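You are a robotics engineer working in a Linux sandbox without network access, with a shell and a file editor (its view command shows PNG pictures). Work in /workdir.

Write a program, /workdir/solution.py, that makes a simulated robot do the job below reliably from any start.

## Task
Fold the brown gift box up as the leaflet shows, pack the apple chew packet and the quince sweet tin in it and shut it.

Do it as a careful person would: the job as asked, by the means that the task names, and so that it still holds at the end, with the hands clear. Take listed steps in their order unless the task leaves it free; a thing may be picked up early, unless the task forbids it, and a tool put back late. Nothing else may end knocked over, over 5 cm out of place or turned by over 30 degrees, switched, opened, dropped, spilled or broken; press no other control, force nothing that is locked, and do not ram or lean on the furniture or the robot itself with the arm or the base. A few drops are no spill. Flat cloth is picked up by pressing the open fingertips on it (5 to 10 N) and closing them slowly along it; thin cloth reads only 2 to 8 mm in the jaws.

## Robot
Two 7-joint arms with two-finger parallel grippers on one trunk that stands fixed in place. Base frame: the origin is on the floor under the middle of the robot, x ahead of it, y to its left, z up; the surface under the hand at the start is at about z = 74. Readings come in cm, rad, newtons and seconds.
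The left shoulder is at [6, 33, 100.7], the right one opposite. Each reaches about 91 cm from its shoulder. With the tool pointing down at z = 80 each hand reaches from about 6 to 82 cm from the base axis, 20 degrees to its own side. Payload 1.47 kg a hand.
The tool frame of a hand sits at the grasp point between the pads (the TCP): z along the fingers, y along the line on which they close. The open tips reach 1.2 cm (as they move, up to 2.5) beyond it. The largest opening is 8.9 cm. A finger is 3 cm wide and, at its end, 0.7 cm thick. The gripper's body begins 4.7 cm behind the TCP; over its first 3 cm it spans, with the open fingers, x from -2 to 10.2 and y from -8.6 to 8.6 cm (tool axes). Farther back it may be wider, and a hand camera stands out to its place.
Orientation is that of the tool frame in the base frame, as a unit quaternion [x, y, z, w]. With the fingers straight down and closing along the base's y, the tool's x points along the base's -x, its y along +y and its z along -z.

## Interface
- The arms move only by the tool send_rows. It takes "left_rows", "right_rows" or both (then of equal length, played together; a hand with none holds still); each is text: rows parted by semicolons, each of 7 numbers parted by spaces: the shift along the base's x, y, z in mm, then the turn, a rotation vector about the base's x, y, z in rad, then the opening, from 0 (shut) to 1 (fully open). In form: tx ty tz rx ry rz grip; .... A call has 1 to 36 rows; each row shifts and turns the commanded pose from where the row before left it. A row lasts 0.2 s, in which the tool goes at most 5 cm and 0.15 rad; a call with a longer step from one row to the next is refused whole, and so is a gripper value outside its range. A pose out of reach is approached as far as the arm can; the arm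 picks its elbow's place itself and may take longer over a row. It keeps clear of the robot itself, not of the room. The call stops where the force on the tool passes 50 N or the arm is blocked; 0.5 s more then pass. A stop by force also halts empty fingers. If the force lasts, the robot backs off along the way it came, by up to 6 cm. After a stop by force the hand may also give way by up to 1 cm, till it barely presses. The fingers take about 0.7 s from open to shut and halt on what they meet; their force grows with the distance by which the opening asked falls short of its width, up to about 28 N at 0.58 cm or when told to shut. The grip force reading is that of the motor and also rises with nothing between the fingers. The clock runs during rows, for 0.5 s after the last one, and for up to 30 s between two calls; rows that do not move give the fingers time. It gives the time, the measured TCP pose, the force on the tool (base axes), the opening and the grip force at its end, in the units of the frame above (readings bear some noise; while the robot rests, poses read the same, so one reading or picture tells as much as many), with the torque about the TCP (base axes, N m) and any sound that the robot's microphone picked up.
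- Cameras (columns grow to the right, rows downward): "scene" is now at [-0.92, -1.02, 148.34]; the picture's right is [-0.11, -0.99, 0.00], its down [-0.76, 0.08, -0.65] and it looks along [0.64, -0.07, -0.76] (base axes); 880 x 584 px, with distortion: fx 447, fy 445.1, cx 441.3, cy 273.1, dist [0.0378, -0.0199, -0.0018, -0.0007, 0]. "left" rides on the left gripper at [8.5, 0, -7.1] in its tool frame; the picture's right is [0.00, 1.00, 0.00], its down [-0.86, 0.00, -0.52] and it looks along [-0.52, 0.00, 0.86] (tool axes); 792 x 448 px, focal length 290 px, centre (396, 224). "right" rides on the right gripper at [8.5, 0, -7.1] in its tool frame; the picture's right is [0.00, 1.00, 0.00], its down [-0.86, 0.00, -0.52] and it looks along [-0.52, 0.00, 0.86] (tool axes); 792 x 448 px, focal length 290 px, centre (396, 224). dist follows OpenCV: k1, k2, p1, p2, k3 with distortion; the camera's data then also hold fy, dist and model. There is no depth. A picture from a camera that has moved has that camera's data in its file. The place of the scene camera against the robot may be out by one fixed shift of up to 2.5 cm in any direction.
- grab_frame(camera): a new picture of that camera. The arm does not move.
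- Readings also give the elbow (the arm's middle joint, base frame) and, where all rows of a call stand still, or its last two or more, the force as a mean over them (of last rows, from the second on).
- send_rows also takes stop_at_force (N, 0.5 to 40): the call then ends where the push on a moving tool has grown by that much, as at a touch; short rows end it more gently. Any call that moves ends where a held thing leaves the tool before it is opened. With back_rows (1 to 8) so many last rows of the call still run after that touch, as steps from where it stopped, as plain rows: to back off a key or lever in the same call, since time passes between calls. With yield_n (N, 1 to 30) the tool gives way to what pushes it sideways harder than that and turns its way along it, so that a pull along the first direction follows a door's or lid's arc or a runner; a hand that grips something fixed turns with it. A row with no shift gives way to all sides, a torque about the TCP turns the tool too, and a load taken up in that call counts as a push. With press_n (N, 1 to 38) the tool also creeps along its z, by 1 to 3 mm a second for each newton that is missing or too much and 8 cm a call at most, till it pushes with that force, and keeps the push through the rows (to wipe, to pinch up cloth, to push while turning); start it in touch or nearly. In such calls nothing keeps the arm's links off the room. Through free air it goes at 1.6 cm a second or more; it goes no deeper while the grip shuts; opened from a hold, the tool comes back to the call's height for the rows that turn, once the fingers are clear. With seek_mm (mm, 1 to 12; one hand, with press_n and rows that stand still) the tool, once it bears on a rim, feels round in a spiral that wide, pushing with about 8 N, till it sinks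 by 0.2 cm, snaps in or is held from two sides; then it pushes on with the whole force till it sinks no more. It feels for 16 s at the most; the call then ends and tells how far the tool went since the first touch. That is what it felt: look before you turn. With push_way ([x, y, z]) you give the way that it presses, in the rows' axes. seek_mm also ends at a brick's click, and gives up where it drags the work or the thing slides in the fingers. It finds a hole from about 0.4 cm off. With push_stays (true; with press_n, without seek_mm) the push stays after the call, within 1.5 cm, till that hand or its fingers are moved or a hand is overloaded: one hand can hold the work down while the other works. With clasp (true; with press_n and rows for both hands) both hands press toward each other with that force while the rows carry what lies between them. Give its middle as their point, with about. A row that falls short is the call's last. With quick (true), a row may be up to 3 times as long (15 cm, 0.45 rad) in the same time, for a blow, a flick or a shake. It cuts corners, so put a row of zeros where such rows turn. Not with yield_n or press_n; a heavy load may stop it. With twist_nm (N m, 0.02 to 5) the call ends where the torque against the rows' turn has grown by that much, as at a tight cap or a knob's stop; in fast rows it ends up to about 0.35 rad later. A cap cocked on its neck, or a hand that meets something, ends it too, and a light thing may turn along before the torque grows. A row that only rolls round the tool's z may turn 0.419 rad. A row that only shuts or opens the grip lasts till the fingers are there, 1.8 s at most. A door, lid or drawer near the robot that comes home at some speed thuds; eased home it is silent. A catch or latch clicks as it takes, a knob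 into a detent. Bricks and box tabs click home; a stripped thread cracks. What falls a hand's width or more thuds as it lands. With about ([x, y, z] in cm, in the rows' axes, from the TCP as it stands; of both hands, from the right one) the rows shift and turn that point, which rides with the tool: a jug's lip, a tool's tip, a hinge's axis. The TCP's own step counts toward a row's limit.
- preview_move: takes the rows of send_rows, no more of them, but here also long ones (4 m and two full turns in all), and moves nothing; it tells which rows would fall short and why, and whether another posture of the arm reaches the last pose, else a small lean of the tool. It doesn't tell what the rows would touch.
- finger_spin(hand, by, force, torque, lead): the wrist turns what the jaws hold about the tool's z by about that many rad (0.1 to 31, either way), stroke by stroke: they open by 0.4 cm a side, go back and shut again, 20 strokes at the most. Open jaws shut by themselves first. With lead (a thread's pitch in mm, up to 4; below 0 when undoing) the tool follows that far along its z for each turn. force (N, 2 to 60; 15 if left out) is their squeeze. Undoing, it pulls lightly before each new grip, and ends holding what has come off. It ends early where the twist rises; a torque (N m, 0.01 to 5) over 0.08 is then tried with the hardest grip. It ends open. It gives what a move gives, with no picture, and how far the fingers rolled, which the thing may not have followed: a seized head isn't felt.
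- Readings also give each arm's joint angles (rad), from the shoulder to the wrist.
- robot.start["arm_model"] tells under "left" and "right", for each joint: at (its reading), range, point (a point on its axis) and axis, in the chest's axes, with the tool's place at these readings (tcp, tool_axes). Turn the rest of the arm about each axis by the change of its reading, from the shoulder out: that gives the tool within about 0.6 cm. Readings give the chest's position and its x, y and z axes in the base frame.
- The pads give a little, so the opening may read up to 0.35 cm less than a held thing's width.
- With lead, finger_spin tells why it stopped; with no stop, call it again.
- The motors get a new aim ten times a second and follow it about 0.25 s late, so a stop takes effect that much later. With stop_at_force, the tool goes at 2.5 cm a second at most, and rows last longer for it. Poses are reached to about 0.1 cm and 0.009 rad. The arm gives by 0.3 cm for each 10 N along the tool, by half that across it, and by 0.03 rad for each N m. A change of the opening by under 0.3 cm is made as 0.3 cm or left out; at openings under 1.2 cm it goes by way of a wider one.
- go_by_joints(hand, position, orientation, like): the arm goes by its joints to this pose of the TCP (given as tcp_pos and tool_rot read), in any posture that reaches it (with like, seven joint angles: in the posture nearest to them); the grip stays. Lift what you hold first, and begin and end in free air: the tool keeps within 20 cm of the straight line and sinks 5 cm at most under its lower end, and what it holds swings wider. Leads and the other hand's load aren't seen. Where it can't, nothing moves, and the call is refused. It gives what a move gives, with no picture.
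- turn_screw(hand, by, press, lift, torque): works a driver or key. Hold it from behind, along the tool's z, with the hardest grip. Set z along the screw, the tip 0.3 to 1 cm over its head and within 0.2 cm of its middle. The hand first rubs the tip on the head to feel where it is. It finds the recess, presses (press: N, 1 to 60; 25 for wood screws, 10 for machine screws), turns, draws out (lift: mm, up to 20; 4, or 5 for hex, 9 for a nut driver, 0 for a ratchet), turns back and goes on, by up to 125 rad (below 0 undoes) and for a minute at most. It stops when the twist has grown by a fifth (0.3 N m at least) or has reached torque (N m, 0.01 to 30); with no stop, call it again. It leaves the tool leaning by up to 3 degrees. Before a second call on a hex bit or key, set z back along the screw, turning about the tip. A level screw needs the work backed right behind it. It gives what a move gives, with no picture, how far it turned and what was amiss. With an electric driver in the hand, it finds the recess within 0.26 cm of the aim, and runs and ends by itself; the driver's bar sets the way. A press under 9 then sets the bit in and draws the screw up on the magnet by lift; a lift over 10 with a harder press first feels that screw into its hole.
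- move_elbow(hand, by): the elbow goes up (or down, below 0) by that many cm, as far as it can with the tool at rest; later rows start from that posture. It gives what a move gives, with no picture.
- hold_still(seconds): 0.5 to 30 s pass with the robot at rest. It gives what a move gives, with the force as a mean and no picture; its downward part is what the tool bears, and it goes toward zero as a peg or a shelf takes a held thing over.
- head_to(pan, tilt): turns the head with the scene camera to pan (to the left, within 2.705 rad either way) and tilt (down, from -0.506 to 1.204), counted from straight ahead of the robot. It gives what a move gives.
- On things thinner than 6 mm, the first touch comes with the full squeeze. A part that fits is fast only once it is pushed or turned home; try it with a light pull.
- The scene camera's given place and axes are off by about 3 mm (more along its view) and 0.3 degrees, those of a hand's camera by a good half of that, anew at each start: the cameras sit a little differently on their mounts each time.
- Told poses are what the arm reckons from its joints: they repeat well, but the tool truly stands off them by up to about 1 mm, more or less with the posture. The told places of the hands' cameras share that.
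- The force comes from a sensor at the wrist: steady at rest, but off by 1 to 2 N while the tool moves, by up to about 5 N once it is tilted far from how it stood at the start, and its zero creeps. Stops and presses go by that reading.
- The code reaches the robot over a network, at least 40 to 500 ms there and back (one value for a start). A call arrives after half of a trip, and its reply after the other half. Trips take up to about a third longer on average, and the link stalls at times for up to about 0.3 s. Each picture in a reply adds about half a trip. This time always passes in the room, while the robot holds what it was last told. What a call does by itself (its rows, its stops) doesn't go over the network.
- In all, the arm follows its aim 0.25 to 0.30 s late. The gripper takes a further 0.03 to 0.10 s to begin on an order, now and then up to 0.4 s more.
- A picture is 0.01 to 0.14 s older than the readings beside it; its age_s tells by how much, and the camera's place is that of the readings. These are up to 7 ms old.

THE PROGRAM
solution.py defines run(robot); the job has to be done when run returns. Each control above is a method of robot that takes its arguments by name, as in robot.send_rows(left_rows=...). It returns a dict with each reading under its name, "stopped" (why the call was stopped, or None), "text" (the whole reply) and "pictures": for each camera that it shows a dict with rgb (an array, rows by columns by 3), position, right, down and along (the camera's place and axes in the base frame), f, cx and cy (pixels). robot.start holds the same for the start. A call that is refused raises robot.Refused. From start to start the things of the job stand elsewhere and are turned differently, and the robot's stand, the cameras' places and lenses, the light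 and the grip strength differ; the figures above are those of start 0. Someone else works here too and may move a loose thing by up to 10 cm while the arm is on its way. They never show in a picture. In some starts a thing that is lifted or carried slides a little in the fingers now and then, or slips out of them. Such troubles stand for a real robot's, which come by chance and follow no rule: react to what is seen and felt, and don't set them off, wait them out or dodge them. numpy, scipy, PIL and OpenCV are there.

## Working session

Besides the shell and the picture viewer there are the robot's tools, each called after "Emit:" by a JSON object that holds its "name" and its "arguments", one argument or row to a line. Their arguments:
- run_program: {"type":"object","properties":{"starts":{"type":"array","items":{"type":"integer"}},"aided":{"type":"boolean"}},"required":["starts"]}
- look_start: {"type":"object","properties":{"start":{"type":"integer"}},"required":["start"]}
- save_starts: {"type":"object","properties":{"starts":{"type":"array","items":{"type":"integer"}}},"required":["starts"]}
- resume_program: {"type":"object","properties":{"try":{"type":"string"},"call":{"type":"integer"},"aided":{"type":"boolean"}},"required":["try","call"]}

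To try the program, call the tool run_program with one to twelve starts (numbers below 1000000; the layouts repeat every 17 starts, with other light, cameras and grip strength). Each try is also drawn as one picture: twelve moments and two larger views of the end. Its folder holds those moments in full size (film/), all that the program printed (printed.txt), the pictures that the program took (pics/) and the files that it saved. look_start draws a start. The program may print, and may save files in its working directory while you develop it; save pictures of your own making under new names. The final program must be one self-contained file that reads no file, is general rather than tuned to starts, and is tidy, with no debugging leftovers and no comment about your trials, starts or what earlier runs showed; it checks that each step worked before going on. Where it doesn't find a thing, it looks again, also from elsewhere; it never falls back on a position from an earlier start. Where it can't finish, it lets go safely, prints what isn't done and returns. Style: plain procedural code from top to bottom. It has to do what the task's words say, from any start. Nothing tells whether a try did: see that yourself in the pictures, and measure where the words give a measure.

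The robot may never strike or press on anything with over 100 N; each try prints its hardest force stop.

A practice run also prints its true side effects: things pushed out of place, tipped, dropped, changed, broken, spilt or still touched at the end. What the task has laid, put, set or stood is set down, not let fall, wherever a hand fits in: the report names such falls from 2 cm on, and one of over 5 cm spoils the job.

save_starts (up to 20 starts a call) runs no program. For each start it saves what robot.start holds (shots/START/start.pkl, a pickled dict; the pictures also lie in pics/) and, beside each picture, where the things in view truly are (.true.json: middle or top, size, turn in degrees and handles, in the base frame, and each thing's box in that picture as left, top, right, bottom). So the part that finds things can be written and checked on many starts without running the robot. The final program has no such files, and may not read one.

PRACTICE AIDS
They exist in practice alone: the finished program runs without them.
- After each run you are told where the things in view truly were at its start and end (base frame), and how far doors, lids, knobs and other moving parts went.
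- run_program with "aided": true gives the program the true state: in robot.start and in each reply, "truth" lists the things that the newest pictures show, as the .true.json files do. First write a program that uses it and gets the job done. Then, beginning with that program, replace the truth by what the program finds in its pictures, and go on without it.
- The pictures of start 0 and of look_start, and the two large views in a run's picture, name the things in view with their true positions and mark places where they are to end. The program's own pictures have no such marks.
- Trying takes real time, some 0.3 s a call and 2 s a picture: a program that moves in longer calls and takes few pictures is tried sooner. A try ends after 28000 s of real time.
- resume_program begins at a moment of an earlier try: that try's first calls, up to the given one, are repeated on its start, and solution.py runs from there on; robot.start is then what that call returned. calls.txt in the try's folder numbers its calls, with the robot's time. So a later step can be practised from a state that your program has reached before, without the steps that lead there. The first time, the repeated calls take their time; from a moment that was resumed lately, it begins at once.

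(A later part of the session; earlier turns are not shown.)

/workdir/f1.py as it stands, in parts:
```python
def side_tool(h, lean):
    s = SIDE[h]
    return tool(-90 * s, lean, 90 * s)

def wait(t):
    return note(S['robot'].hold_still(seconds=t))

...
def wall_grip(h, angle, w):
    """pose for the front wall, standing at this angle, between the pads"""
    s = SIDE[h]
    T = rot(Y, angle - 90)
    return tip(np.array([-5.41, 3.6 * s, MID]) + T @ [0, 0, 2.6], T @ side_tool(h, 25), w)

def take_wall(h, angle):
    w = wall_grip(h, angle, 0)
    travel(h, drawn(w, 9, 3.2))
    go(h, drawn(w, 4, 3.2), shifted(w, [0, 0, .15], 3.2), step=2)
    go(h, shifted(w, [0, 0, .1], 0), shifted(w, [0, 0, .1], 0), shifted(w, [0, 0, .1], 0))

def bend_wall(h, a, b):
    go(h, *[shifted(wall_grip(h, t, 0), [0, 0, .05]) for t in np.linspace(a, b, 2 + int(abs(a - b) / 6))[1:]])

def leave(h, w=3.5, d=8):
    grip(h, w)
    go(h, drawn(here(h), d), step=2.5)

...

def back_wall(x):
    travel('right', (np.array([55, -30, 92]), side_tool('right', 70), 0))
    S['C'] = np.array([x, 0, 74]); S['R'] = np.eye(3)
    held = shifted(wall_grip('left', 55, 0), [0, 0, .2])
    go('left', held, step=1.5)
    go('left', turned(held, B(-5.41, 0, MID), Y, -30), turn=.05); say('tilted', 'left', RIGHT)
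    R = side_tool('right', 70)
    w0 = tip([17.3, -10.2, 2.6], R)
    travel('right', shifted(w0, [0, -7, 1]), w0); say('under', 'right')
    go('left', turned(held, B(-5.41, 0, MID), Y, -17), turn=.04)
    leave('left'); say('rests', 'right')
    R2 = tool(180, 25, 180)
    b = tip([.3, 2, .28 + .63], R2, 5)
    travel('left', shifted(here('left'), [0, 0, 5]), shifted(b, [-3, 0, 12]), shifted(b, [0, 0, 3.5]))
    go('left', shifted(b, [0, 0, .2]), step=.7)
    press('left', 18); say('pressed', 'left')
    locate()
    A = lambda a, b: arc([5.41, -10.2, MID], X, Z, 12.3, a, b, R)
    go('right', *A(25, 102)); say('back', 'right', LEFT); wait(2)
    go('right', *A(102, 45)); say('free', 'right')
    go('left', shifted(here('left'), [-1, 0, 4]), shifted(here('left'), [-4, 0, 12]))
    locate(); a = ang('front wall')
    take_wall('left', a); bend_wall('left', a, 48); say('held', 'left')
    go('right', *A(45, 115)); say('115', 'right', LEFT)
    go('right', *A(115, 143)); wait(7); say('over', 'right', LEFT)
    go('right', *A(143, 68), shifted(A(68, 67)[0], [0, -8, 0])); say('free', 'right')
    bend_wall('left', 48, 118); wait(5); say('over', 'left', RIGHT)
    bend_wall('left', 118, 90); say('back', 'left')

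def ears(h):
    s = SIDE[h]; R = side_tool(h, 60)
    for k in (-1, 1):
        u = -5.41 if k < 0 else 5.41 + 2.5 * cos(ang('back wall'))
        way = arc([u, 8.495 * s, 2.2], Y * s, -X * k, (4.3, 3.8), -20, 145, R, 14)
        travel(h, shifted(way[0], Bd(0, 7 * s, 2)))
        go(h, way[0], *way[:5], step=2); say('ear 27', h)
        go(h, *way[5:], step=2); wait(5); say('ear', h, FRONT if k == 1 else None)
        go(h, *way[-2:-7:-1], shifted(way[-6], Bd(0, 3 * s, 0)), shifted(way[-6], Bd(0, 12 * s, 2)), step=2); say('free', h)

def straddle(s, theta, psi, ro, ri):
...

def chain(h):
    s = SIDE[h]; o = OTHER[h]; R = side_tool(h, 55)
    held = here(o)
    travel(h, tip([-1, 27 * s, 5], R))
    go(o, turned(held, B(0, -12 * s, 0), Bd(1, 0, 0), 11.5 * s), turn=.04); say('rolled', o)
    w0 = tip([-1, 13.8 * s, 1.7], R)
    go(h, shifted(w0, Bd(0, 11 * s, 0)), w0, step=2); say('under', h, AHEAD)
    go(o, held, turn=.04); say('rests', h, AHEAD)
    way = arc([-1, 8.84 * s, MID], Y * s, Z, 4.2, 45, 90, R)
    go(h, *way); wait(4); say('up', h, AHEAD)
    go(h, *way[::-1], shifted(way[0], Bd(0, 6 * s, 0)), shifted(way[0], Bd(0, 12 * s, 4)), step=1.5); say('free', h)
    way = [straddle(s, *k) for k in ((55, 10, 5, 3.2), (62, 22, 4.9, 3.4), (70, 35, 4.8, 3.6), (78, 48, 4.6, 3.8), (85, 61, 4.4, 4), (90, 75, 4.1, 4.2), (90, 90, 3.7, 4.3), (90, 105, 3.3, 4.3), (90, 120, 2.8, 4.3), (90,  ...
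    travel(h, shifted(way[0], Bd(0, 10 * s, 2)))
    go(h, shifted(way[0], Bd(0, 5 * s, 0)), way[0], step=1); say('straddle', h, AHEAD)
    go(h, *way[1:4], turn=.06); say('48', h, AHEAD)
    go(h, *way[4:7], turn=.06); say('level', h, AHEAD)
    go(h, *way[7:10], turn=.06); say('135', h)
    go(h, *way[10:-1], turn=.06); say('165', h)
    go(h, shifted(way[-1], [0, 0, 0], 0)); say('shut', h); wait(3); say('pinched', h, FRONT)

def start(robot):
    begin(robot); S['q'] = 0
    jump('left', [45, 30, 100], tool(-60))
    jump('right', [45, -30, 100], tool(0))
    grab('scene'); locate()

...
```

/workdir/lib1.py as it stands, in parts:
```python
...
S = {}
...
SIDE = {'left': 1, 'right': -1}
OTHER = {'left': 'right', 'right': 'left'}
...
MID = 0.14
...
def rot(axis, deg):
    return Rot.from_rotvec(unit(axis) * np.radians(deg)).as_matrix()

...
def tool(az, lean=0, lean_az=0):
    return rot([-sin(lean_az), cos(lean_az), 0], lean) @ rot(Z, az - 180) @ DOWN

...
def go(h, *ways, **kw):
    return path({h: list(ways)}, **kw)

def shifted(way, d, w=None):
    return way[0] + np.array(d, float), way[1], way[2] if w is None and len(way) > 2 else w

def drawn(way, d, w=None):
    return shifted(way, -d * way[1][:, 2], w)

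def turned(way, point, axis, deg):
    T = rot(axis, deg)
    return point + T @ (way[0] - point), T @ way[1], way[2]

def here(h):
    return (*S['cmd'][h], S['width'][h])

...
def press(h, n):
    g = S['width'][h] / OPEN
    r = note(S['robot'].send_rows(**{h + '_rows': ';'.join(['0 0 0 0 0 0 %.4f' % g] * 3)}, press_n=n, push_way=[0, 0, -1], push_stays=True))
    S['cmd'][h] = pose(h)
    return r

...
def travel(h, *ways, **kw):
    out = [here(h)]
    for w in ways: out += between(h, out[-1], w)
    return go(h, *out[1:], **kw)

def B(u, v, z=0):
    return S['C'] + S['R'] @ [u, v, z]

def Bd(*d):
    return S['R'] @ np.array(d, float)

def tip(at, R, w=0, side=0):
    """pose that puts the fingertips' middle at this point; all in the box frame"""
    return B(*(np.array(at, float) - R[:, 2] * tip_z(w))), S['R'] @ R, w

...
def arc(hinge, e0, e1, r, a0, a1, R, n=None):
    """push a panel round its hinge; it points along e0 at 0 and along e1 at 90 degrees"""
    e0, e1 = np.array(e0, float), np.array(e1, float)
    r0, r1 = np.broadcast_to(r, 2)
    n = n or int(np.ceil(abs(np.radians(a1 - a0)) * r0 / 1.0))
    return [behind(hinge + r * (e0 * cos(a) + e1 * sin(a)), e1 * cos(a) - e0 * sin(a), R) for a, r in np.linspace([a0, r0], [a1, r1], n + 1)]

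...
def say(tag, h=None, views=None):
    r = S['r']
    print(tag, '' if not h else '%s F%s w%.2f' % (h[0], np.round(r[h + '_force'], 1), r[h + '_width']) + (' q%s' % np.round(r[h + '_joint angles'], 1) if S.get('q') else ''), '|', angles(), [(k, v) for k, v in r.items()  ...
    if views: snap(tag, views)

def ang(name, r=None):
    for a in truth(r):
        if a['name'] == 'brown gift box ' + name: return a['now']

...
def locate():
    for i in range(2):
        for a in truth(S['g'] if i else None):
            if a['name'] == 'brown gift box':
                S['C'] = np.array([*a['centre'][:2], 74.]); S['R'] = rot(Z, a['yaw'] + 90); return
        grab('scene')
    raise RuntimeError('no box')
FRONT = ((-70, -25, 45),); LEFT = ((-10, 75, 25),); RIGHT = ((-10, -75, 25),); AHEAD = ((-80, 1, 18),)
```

```bash
cd /workdir && ls runs/00*/pics | head -120; cat runs/002_start8/printed.txt | head -30 | cut -c1-400
```

```text
runs/002_start8/pics:
000_left.json
000_left.png
000_right.json
000_right.png
000_scene.json
000_scene.png
002_right.json
002_right.png
005_right.json
005_right.png
007_right.json
007_right.png
009_right.json
009_right.png
011_right.json
011_right.png
013_right.json
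013_right.png
016_right.json
016_right.png
020_left.json
020_left.png
022_left.json
022_left.png
024_left.json
024_left.png
028_left.json
028_left.png

runs/003_start8/pics:
000_left.json
000_left.png
000_right.json
000_right.png
000_scene.json
000_scene.png
002_right.json
002_right.png
005_right.json
005_right.png
007_right.json
007_right.png
009_right.json
009_right.png
011_right.json
011_right.png
014_right.json
014_right.png
016_right.json
016_right.png
019_right.json
019_right.png

runs/004_start8/pics:
000_left.json
000_left.png
000_right.json
000_right.png
000_scene.json
000_scene.png
004_scene.json
004_scene.png
030_scene.json
030_scene.png
031_right.json
031_right.png
032_left.json
032_left.png

runs/005_start8/pics:
000_left.json
000_left.png
000_right.json
000_right.png
000_scene.json
000_scene.png
004_scene.json
004_scene.png
033_scene.json
033_scene.png
034_right.json
034_right.png
035_left.json
035_left.png

runs/006_start8/pics:
000_left.json
000_left.png
000_right.json
000_right.png
000_scene.json
000_scene.png
004_scene.json
004_scene.png
031_scene.json
031_scene.png
032_right.json
032_right.png
033_left.json
033_left.png

runs/007_start8/pics:
000_left.json
000_left.png
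000_right.json
000_right.png
000_scene.json
000_scene.png
119_left.json
119_left.png
122_left.json
122_left.png
126_left.json
126_left.png
129_left.json
129_left.png
132_left.json
132_left.png
136_left.json
['Refused', 'start']
clock: 4.6
left_tcp_pos: [45.63, 66.04, 102.92]
left_tool_rot: [0.001, 1.0, 0.0, -0.001]
left_force: [-0.1, 0.0, 0.0]
left_moment: [0.0, 0.0, 0.0]
left_width: 8.88
left_grip_force: 0.1
left_joint angles: [-0.473, 0.131, -0.239, 1.707, 0.031, 1.307, 2.423]
left_elbow: [13.4, 38.19, 129.09]
right_tcp_pos: [71.17, -4.79, 105.84]
right_tool_rot: [0.002, 0.97, -0.001, 0.241]
right_force: [1.1, 0.1, 0.9]
right_moment: [-0.01, 0.2, -0.02]
right_width: 8.88
right_grip_force: 0.1
right_joint angles: [-1.984, -1.37, 1.154, 1.196, 1.566, 1.543, 3.063]
right_elbow: [21.79, -9.01, 108.59]
right hand out of reach, approached as far as the arm can: row 18 (row 18: joint 7 at its end (1 is at the shoulder); short by 3.2 cm and 0.017 rad)
right joints allow a turn about the tool's z of: [0.0, -6.109]
chest position: [-0.02, -0.0, 100.71]
chest axes: [[1.0, 0.0001, 0.0], [-0.0001, 1.0, 0.0], [0.0, 0.0, 1.0]]
head pan, tilt: [-0.131, 0.829]
['stopped', 'text', 'clock', 'left_tcp_pos', 'left_tool_rot', 'left_force', 'left_moment', 'left_width', 'left_grip_force', 'left_joint angles', 'left_elbow', 'right_tcp_pos', 'right_tool_rot', 'right_force', 'right_moment', 'right_width', 'right_grip_force', 'right_joint angles', 'right_elbow', 'right hand out of reach, approached as far as the arm can', "right joints allow a turn about the tool'
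clock: 5.5
left_tcp_pos: [45.6, 66.05, 102.92]
left_tool_rot: [0.001, 1.0, 0.0, -0.001]
left_force: [0.1, 0.0, -0.1]
left_moment: [0.01, 0.03, 0.0]
left_width: 8.88
```

View /workdir/runs/013_start8/film.png

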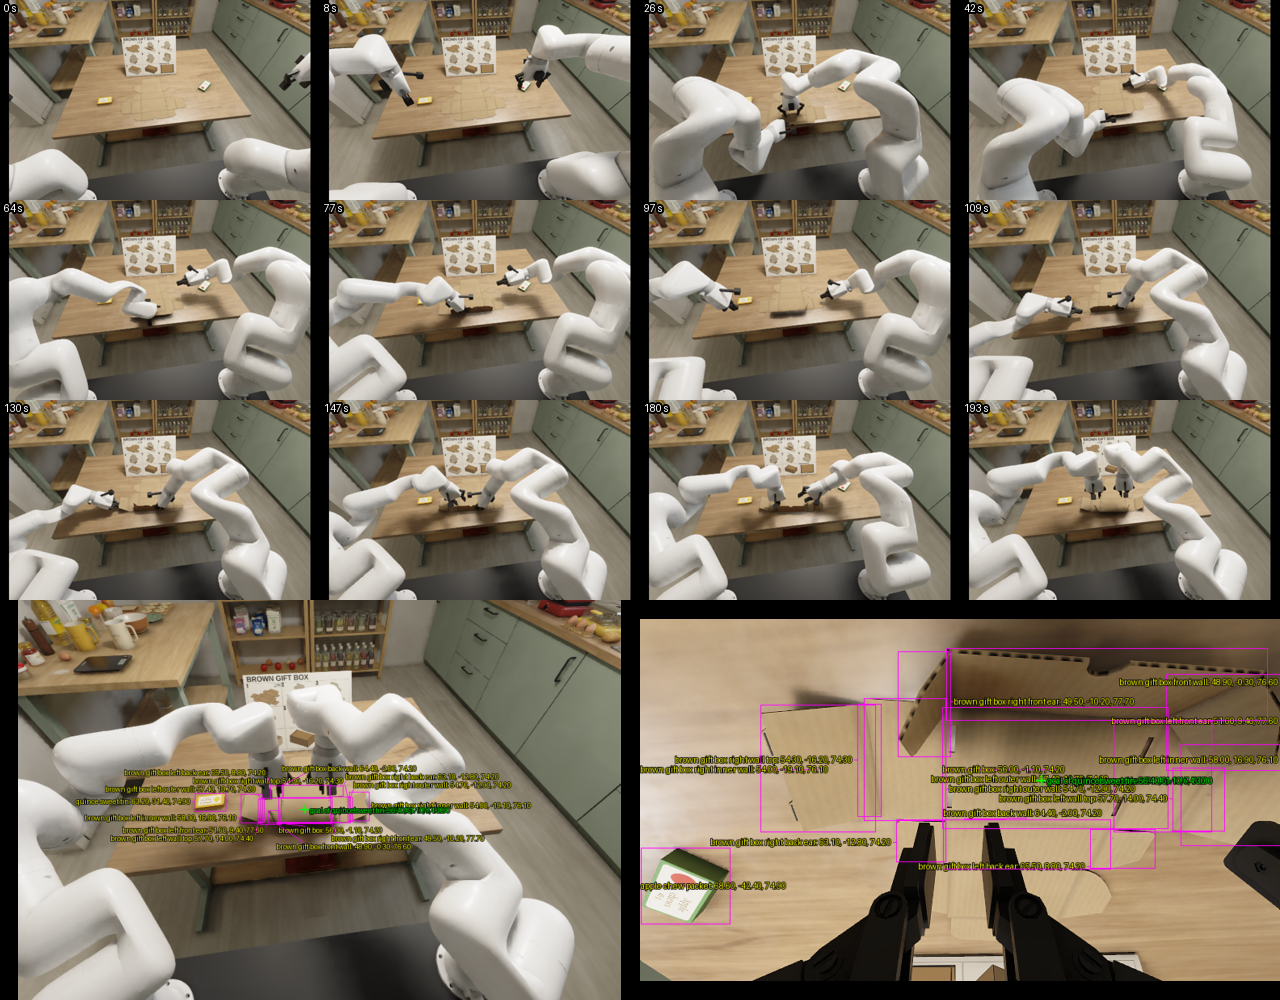

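View /workdir/runs/003_start8/pics/002_right.png

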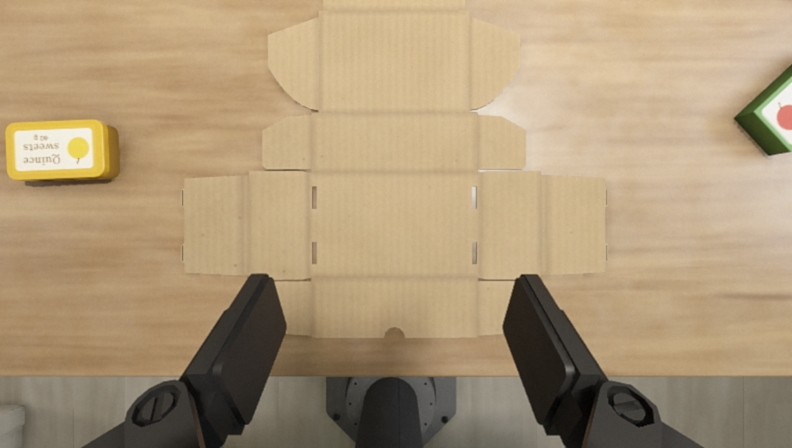

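View /workdir/runs/002_start8/pics/005_right.png

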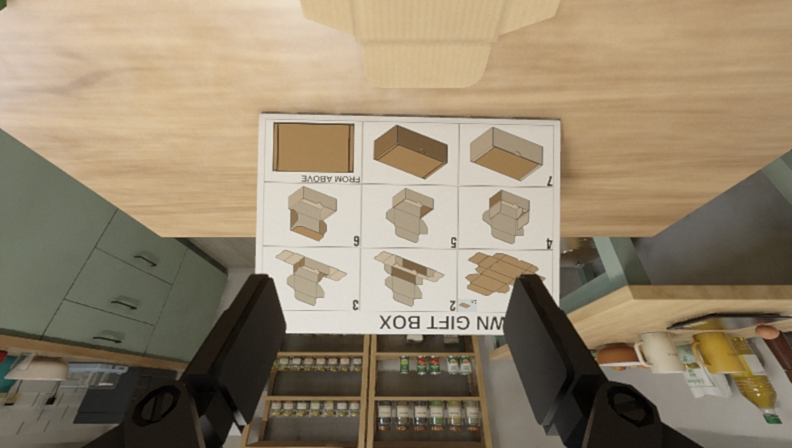

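```bash
cd /workdir && python - <<'E'
s=open('f1.py').read()
a=s.index('def back_wall'); b=s.index('def ears')
s=s[:a]+'''def back_wall(x):
    R = side_tool('right', 65)
    w0 = tip([17.3, -10.4, 2.0], R)
    travel('right', shifted(w0, Bd(0, -10, 8)), shifted(w0, Bd(0, -7, 1)))
    bend_wall('left', 55, 30); say('30', 'left')
    bend_wall('left', 30, 14); say('tilted', 'left', RIGHT)
    go('right', w0); say('under', 'right')
    bend_wall('left', 14, 40); say('lowered', 'left')
    leave('left'); say('rests', 'right', RIGHT)
    R2 = tool(180, 25, 180)
    b = tip([.3, 2, .28 + .63], R2, 5)
    travel('left', shifted(here('left'), [0, 0, 5]), shifted(b, [-3, 0, 12]), shifted(b, [0, 0, 4.5]))
    go('left', shifted(b, [0, 0, .2]), step=.7)
    press('left', 18); say('pressed', 'left')
    locate()
    A = lambda a, b: arc([5.41, -10.4, MID], X, Z, 12.3, a, b, R)
    go('right', *A(20, 102)); say('back', 'right', LEFT); wait(2)
    go('right', *A(102, 45)); say('free', 'right')
    go('left', shifted(here('left'), [-1, 0, 4]), shifted(here('left'), [-4, 0, 12]))
    locate(); a = ang('front wall')
    take_wall('left', a); bend_wall('left', a, 45); say('held', 'left')
    go('right', *A(45, 115)); say('115', 'right', LEFT)
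    go('right', *A(115, 143)); wait(7); say('over', 'right', LEFT)
    go('right', *A(143, 68), shifted(A(68, 67)[0], [0, -8, 0])); say('free', 'right')
    bend_wall('left', 45, 90)
    S['C'] = np.array([x, 0, 74]); S['R'] = np.eye(3)
    go('left', shifted(wall_grip('left', 90, 0), [0, 0, .1]), step=1.5)
    bend_wall('left', 90, 122); wait(6); say('over', 'left', RIGHT)
    bend_wall('left', 122, 90); say('back', 'left')

'''+s[b:]
a=s.index('def chain'); b=s.index('def start')
s=s[:a]+'''def chain(h):
    s = SIDE[h]; o = OTHER[h]; R = side_tool(h, 55)
    held = here(o); roll = 10.5; T = rot(X, roll * s); pivot = np.array([0, -11 * s, 0])
    travel(h, tip([-1, 28 * s, 4], R))
    go(o, turned(held, B(*pivot), Bd(1, 0, 0), roll * s), turn=.04); say('rolled', o)
    hinge = pivot + T @ (np.array([-1, 15.1 * s, .3]) - pivot)
    way = arc(hinge, Y * s, Z, (4.6, 3.8), -20, 150, R, 14)
    go(h, shifted(way[0], Bd(0, 6 * s, 0)), *way[:4], step=2); say('under', h, AHEAD)
    go(h, *way[4:], step=2); wait(3); say('prefold', h, AHEAD)
    w0 = tip([-1, 13.6 * s, 1.6], R)
    go(h, *way[-2:4:-1], shifted(w0, Bd(0, 6 * s, 0)), w0, step=2); say('under', h, AHEAD)
    go(o, held, turn=.04); say('rests', h, AHEAD)
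    way = arc([-1, 8.84 * s, MID], Y * s, Z, 4.2, 45, 92, R)
    go(h, *way); wait(4); say('up', h, AHEAD)
    go(h, *way[::-1], shifted(way[0], Bd(0, 6 * s, 0)), shifted(way[0], Bd(0, 12 * s, 4)), step=1.5); say('free', h, AHEAD)
    way = [straddle(s, *k) for k in ((52, 35, 5, 3.4), (62, 45, 4.9, 3.6), (72, 55, 4.7, 3.8), (82, 66, 4.4, 4), (90, 78, 4.1, 4.2), (90, 90, 3.7, 4.3), (90, 105, 3.3, 4.3), (90, 120, 2.8, 4.3), (90, 135, 2.4, 4.3), (90, 150, 2, 4.3), (90, 165, 1.85, 4.3), (90, 180, 1.8, 4.3))]
    travel(h, drawn(way[0], 9, 8.5))
    go(h, drawn(way[0], 0, 8.5), step=1); go(h, way[0]); say('straddle', h, AHEAD)
    go(h, *way[1:3], turn=.06); say('55', h, AHEAD)
    go(h, *way[3:6], turn=.06); say('level', h, AHEAD)
    go(h, *way[6:9], turn=.06); say('135', h)
    go(h, *way[9:-1], turn=.06); say('165', h)
    go(h, shifted(way[-1], [0, 0, 0], 0)); say('shut', h); wait(3); say('pinched', h, FRONT)

'''+s[b:]
open('f1.py','w').write(s)
E
cat lib1.py f1.py > solution.py && python rep.py 8 2>&1 | cut -c1-230
```

```text
pressed r F[-1.2  0.   9. ] w7.52 | box [55.8, -1.7, 74.14] 0.0 t0 
dragged r F[ 3.7 -0.7  9. ] w7.54 | box [48.57, -0.16, 74.14] -0.5 t0 
dragged r F[ 3.7 -0.7  9. ] w7.55 | box [47.7, -0.01, 74.14] -0.3 t0 
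dragged r F[ 2.4 -0.6 15. ] w7.56 | box [47.7, -0.01, 74.14] -0.3 t0 
under l F[-0.7  0.1  1.2] w4.01 | box [47.7, -0.01, 74.14] -0.3 t0 
forked l F[-4.2 -0.2 -1.4] w4.05 | box [47.71, -0.0, 74.15] -0.3 t0 FW=44 
pinched l F[2.3 0.4 5.6] w0.26 | box [47.93, 0.01, 74.14] -0.9 t0 FW=44 
front l F[0.2 0.2 2.9] w0.27 | box [47.82, 0.11, 74.15] -0.3 t0 FW=55 
30 l F[0.4 0.3 1.6] w0.27 | box [47.83, 0.12, 74.69] -0.2 t6 FW=36 
  [rep] call 20 HITS left>reach
tilted l F[0.2 0.4 1.4] w0.27 | box [47.51, 0.12, 76.14] -0.2 t21 FW=35 
under r F[ 0.  0. -0.] w-0.17 | box [47.51, 0.13, 76.15] -0.1 t21 FW=35 
lowered l F[0.2 0.1 2.1] w0.27 | box [47.77, 0.14, 75.12] -0.1 t10 FW=50 
rests r F[ 0.1 -0.1 -0.2] w-0.17 | box [47.76, 0.14, 75.14] -0.1 t10 FW=50 
  [rep] call 25 HITS left>j7
pressed l F[ 4.5  0.8 18. ] w5.03 | box [47.83, 0.18, 74.15] 0.3 t0 FW=49 BW=12 lid=5 Rwing=12 
back r F[ 1.6 -0.7 -0.2] w-0.18 | box [47.79, 0.17, 74.15] 0.1 t0 FW=49 BW=95 lid=8 Rwing=12 
free r F[ 0.  0. -0.] w-0.17 | box [47.79, 0.17, 74.14] 0.1 t0 FW=49 BW=51 Rwing=4 
  [rep] call 32 HITS left>j7
held l F[ 1.7 -0.4  8.8] w0.27 | box [47.49, 0.21, 74.15] 0.2 t0 FW=44 BW=49 Rwing=4 
115 r F[ 1.1 -0.4  1.1] w-0.18 | box [47.24, 0.17, 75.22] -0.2 t11 FW=56 BW=100 lid=5 Rwing=12 
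  [rep] call 37 HITS left:body>tuck flap
over r F[ 1.7 -2.3  1.9] w-0.18 | box [46.88, 0.16, 76.08] -0.6 t21 FW=65 BW=128 lid=4 Rwing=23 
  [rep] call 39 HITS left:body>tuck flap
free r F[ 0. -0.  0.] w-0.17 | box [47.3, 0.2, 74.15] 0.0 t0 FW=45 BW=76 Rwing=7 
  [rep] call 42 HITS left>reach
over l F[-0.5 -0.   1.3] w0.27 | box [54.4, 0.02, 74.15] 0.0 t0 FW=122 BW=74 Rwing=7 
  [rep] call 44 HITS left>reach
back l F[-0.2  0.1  0.2] w0.27 | box [54.01, 0.02, 74.2] 0.0 t1 FW=89 BW=74 Rwing=7 
ear 27 r F[-5.4 -1.1  0. ] w-0.19 | box [54.37, 0.36, 74.2] 3.3 t1 FW=90 BW=72 Rfe=10 Rwing=7 
ear r F[ 1.  -1.3  0.6] w-0.18 | box [53.99, 0.12, 74.2] -0.1 t0 FW=90 BW=72 Rfe=142 Rwing=7 
free r F[-0. -0.  0.] w-0.17 | box [54.02, 0.09, 74.2] 0.0 t1 FW=89 BW=72 Rfe=86 Rwing=7 
ear 27 r F[ 1.3 -0.7 -0. ] w-0.18 | box [53.95, 0.06, 74.19] -0.4 t1 FW=89 BW=84 Rfe=86 Rbe=20 Rwing=7 
ear r F[-0.6 -0.6  0.6] w-0.18 | box [54.04, 0.14, 74.2] 0.2 t1 FW=89 BW=69 Rfe=85 Rbe=138 Rwing=7 
free r F[-0. -0.  0.] w-0.17 | box [54.01, 0.1, 74.2] 0.0 t1 FW=89 BW=71 Rfe=84 Rbe=85 Rwing=7 
let go  | box [54.1, 0.1, 74.15] -0.2 t0 FW=74 BW=71 Rfe=84 Rbe=84 Rwing=7 
ear 27 l F[-5.4  0.8  0.1] w-0.19 | box [54.38, -0.33, 74.15] -4.3 t0 FW=90 BW=72 Lfe=10 Rfe=83 Rbe=82 Rwing=7 
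ear l F[0.8 1.  1.6] w-0.18 | box [53.98, 0.01, 74.15] -0.2 t0 FW=90 BW=73 Lfe=140 Rfe=83 Rbe=82 Rwing=7 
free l F[0. 0. 0.] w-0.17 | box [53.99, 0.04, 74.15] -0.2 t0 FW=90 BW=74 Lfe=85 Rfe=82 Rbe=81 Rwing=7 
  [rep] call 68 HITS left>reach
  [rep] call 69 HITS left>reach
ear 27 l F[ 4.3  2.  -0.2] w-0.18 | box [53.79, 0.09, 74.15] 0.9 t0 FW=90 BW=80 Lfe=85 Lbe=15 Rfe=82 Rbe=81 Rwing=7 
ear l F[-0.6  0.8  1.3] w-0.18 | box [54.03, -0.04, 74.15] -0.4 t0 FW=90 BW=68 Lfe=83 Lbe=140 Rfe=82 Rbe=81 Rwing=7 
free l F[0. 0. 0.] w-0.17 | box [53.99, 0.01, 74.15] -0.2 t0 FW=90 BW=71 Lfe=83 Lbe=85 Rfe=82 Rbe=81 Rwing=7 
rolled r F[-0.2  0.2  0.2] w0.27 | box [53.99, -0.32, 76.07] -0.2 t10 FW=90 BW=72 Lfe=83 Lbe=85 Rfe=82 Rbe=80 Rwing=7 Rout=7 Rtop=3 
under l F[ 0.1  0.1 -0.2] w-0.17 | box [53.99, -0.34, 76.06] -0.2 t10 FW=90 BW=72 Lfe=82 Lbe=84 Ltop=4 Lin=4 Rfe=82 Rbe=80 Rwing=7 Rout=6 Rtop=3 
prefold l F[0.3 1.2 0.5] w-0.18 | box [53.98, -0.48, 75.65] 0.1 t8 FW=88 BW=73 Lfe=82 Lbe=84 Ltop=101 Lin=30 Rfe=82 Rbe=80 Rwing=7 Rout=6 
under l F[0.  5.2 8.7] w-0.18 | box [53.99, -0.48, 75.62] 0.0 t7 FW=88 BW=73 Lfe=82 Lbe=83 Ltop=60 Lin=16 Rfe=82 Rbe=80 Rwing=7 Rout=5 
rests l F[-0.   5.4  8.6] w-0.18 | box [54.0, -0.14, 74.26] -0.4 t1 FW=90 BW=73 Lfe=85 Lbe=83 Lout=31 Ltop=59 Lin=16 Rfe=82 Rbe=80 Rwing=7 
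up l F[ 0.4  2.6 -0.2] w-0.17 | box [54.0, -0.07, 74.22] -0.3 t0 FW=90 BW=72 Lfe=89 Lbe=92 Lout=89 Ltop=57 Lin=16 Rfe=82 Rbe=80 Rwing=7 
free l F[0. 0. 0.] w-0.17 | box [54.0, -0.02, 74.16] -0.2 t0 FW=90 BW=72 Lfe=87 Lbe=85 Lout=52 Ltop=58 Lin=16 Rfe=82 Rbe=80 Rwing=7 
  [rep] call 83 HITS left>reach
  [rep] call 84 HITS left>reach left1:knuckle>table
  [rep] call 85 HITS left1:knuckle>table
straddle l F[-0. -0. -0.] w4.70 | box [53.99, -0.02, 74.17] -0.2 t0 FW=90 BW=74 Lfe=87 Lbe=84 Lout=51 Ltop=61 Lin=17 Rfe=82 Rbe=80 Rwing=7 
55 l F[0.2 1.1 0. ] w5.26 | box [53.99, -0.05, 74.17] -0.3 t0 FW=90 BW=74 Lfe=88 Lbe=84 Lout=67 Ltop=67 Lin=18 Rfe=82 Rbe=80 Rwing=7 
level l F[0.1 2.1 1.5] w5.83 | box [54.0, -0.1, 74.16] -0.3 t0 FW=90 BW=74 Lfe=89 Lbe=88 Lout=85 Ltop=69 Lin=32 Rfe=82 Rbe=80 Rwing=7 
135 l F[ 0.1 -0.6  1. ] w4.06 | box [53.99, -0.03, 74.15] -0.2 t0 FW=90 BW=74 Lfe=89 Lbe=88 Lout=88 Ltop=56 Lin=87 Rfe=82 Rbe=80 Rwing=7 
165 l F[-0.4 -6.  10.3] w2.36 | box [54.01, 0.07, 74.14] -0.1 t0 FW=90 BW=75 Lfe=89 Lbe=89 Lout=89 Ltop=47 Lin=115 Rfe=82 Rbe=80 Rwing=7 
shut l F[ -0.9 -10.6  10.7] w1.76 | box [54.01, 0.21, 74.14] 0.0 t0 FW=90 BW=75 Lfe=89 Lbe=89 Lout=90 Ltop=49 Lin=120 Rfe=82 Rbe=80 Rwing=7 
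pinched l F[-0.3  0.2  6.8] w0.92 | box [53.99, 0.08, 74.15] -0.1 t0 FW=90 BW=78 Lfe=89 Lbe=90 Lout=90 Ltop=57 Lin=122 Rfe=82 Rbe=80 Rwing=7 
rolled l F[-0.   0.  -0.5] w0.86 | box [53.98, 0.35, 75.99] -0.2 t11 FW=84 BW=82 Lfe=89 Lbe=90 Lout=90 Ltop=59 Lin=120 Rfe=82 Rbe=80 Rwing=7 
under r F[ 0.  -0.1 -0.1] w-0.17 | box [53.97, 0.35, 76.0] -0.3 t11 FW=84 BW=82 Lfe=89 Lbe=89 Lout=90 Ltop=60 Lin=120 Rfe=82 Rbe=80 Rwing=7 Rtop=4 Rin=4 
prefold r F[-0.  -1.5  1.2] w-0.18 | box [53.96, 0.39, 75.84] -0.4 t10 FW=83 BW=82 Lfe=89 Lbe=89 Lout=90 Ltop=60 Lin=120 Rfe=82 Rbe=80 Rwing=7 Rout=-2 Rtop=101 Rin=44 
under r F[-0.1 -4.3  7.1] w-0.18 | box [53.96, 0.34, 75.94] -0.3 t10 FW=82 BW=82 Lfe=89 Lbe=89 Lout=90 Ltop=60 Lin=120 Rfe=82 Rbe=80 Rwing=7 Rtop=59 Rin=22 
rests r F[-0.  -4.3  7.1] w-0.18 | box [53.98, 0.0, 74.36] -0.2 t1 FW=82 BW=82 Lfe=90 Lbe=90 Lout=91 Ltop=60 Lin=120 Rfe=82 Rbe=80 Rwing=7 Rout=28 Rtop=59 Rin=22 
up r F[-0.  -3.  -0.1] w-0.18 | box [53.97, 0.1, 74.2] -0.3 t0 FW=82 BW=82 Lfe=90 Lbe=90 Lout=90 Ltop=61 Lin=119 Rfe=90 Rbe=90 Rwing=7 Rout=91 Rtop=58 Rin=22 
free r F[-0. -0.  0.] w-0.17 | box [53.97, 0.04, 74.15] -0.3 t0 FW=82 BW=82 Lfe=89 Lbe=89 Lout=90 Ltop=60 Lin=120 Rfe=86 Rbe=84 Rwing=7 Rout=52 Rtop=58 Rin=22 
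  [rep] call 105 HITS right>j7
straddle r F[ 0.  0. -0.] w4.70 | box [53.96, 0.04, 74.15] -0.3 t0 FW=82 BW=82 Lfe=89 Lbe=89 Lout=90 Ltop=60 Lin=120 Rfe=85 Rbe=83 Rwing=7 Rout=51 Rtop=59 Rin=22 
55 r F[-0.  -1.1 -0.5] w5.27 | box [53.96, 0.05, 74.17] -0.3 t0 FW=82 BW=82 Lfe=89 Lbe=89 Lout=90 Ltop=60 Lin=120 Rfe=85 Rbe=85 Rwing=7 Rout=69 Rtop=61 Rin=22 
level r F[-0.1 -2.7  0.9] w5.83 | box [53.96, 0.1, 74.14] -0.3 t0 FW=82 BW=82 Lfe=89 Lbe=89 Lout=90 Ltop=60 Lin=120 Rfe=89 Rbe=89 Rwing=7 Rout=88 Rtop=71 Rin=26 
  [rep] call 110 HITS right>j7
135 r F[-0. -2.  2.] w4.09 | box [53.97, 0.1, 74.14] -0.3 t0 FW=82 BW=82 Lfe=89 Lbe=89 Lout=90 Ltop=60 Lin=120 Rfe=89 Rbe=89 Rwing=7 Rout=88 Rtop=81 Rin=59 
  [rep] call 111 HITS right>j7
165 r F[ 0.  -1.5  1.2] w2.11 | box [53.97, 0.09, 74.14] -0.3 t0 FW=82 BW=82 Lfe=89 Lbe=89 Lout=90 Ltop=59 Lin=121 Rfe=89 Rbe=89 Rwing=7 Rout=89 Rtop=79 Rin=88 
shut r F[ 0.  -2.4  2.6] w0.92 | box [53.97, 0.11, 74.14] -0.3 t0 FW=82 BW=82 Lfe=89 Lbe=89 Lout=90 Ltop=58 Lin=121 Rfe=90 Rbe=90 Rwing=7 Rout=90 Rtop=78 Rin=102 
pinched r F[-0.  -2.1  2.5] w0.90 | box [53.97, 0.1, 74.14] -0.3 t0 FW=82 BW=82 Lfe=89 Lbe=90 Lout=90 Ltop=58 Lin=121 Rfe=89 Rbe=89 Rwing=7 Rout=90 Rtop=72 Rin=108 
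end  | box [54.15, 0.64, 74.14] -0.6 t0 FW=78 BW=78 Lfe=83 Lbe=85 Lout=56 Ltop=50 Lin=64 Rfe=86 Rbe=85 Rwing=7 Rout=56 Rtop=54 Rin=59 
sim 249 s in 90 s
```

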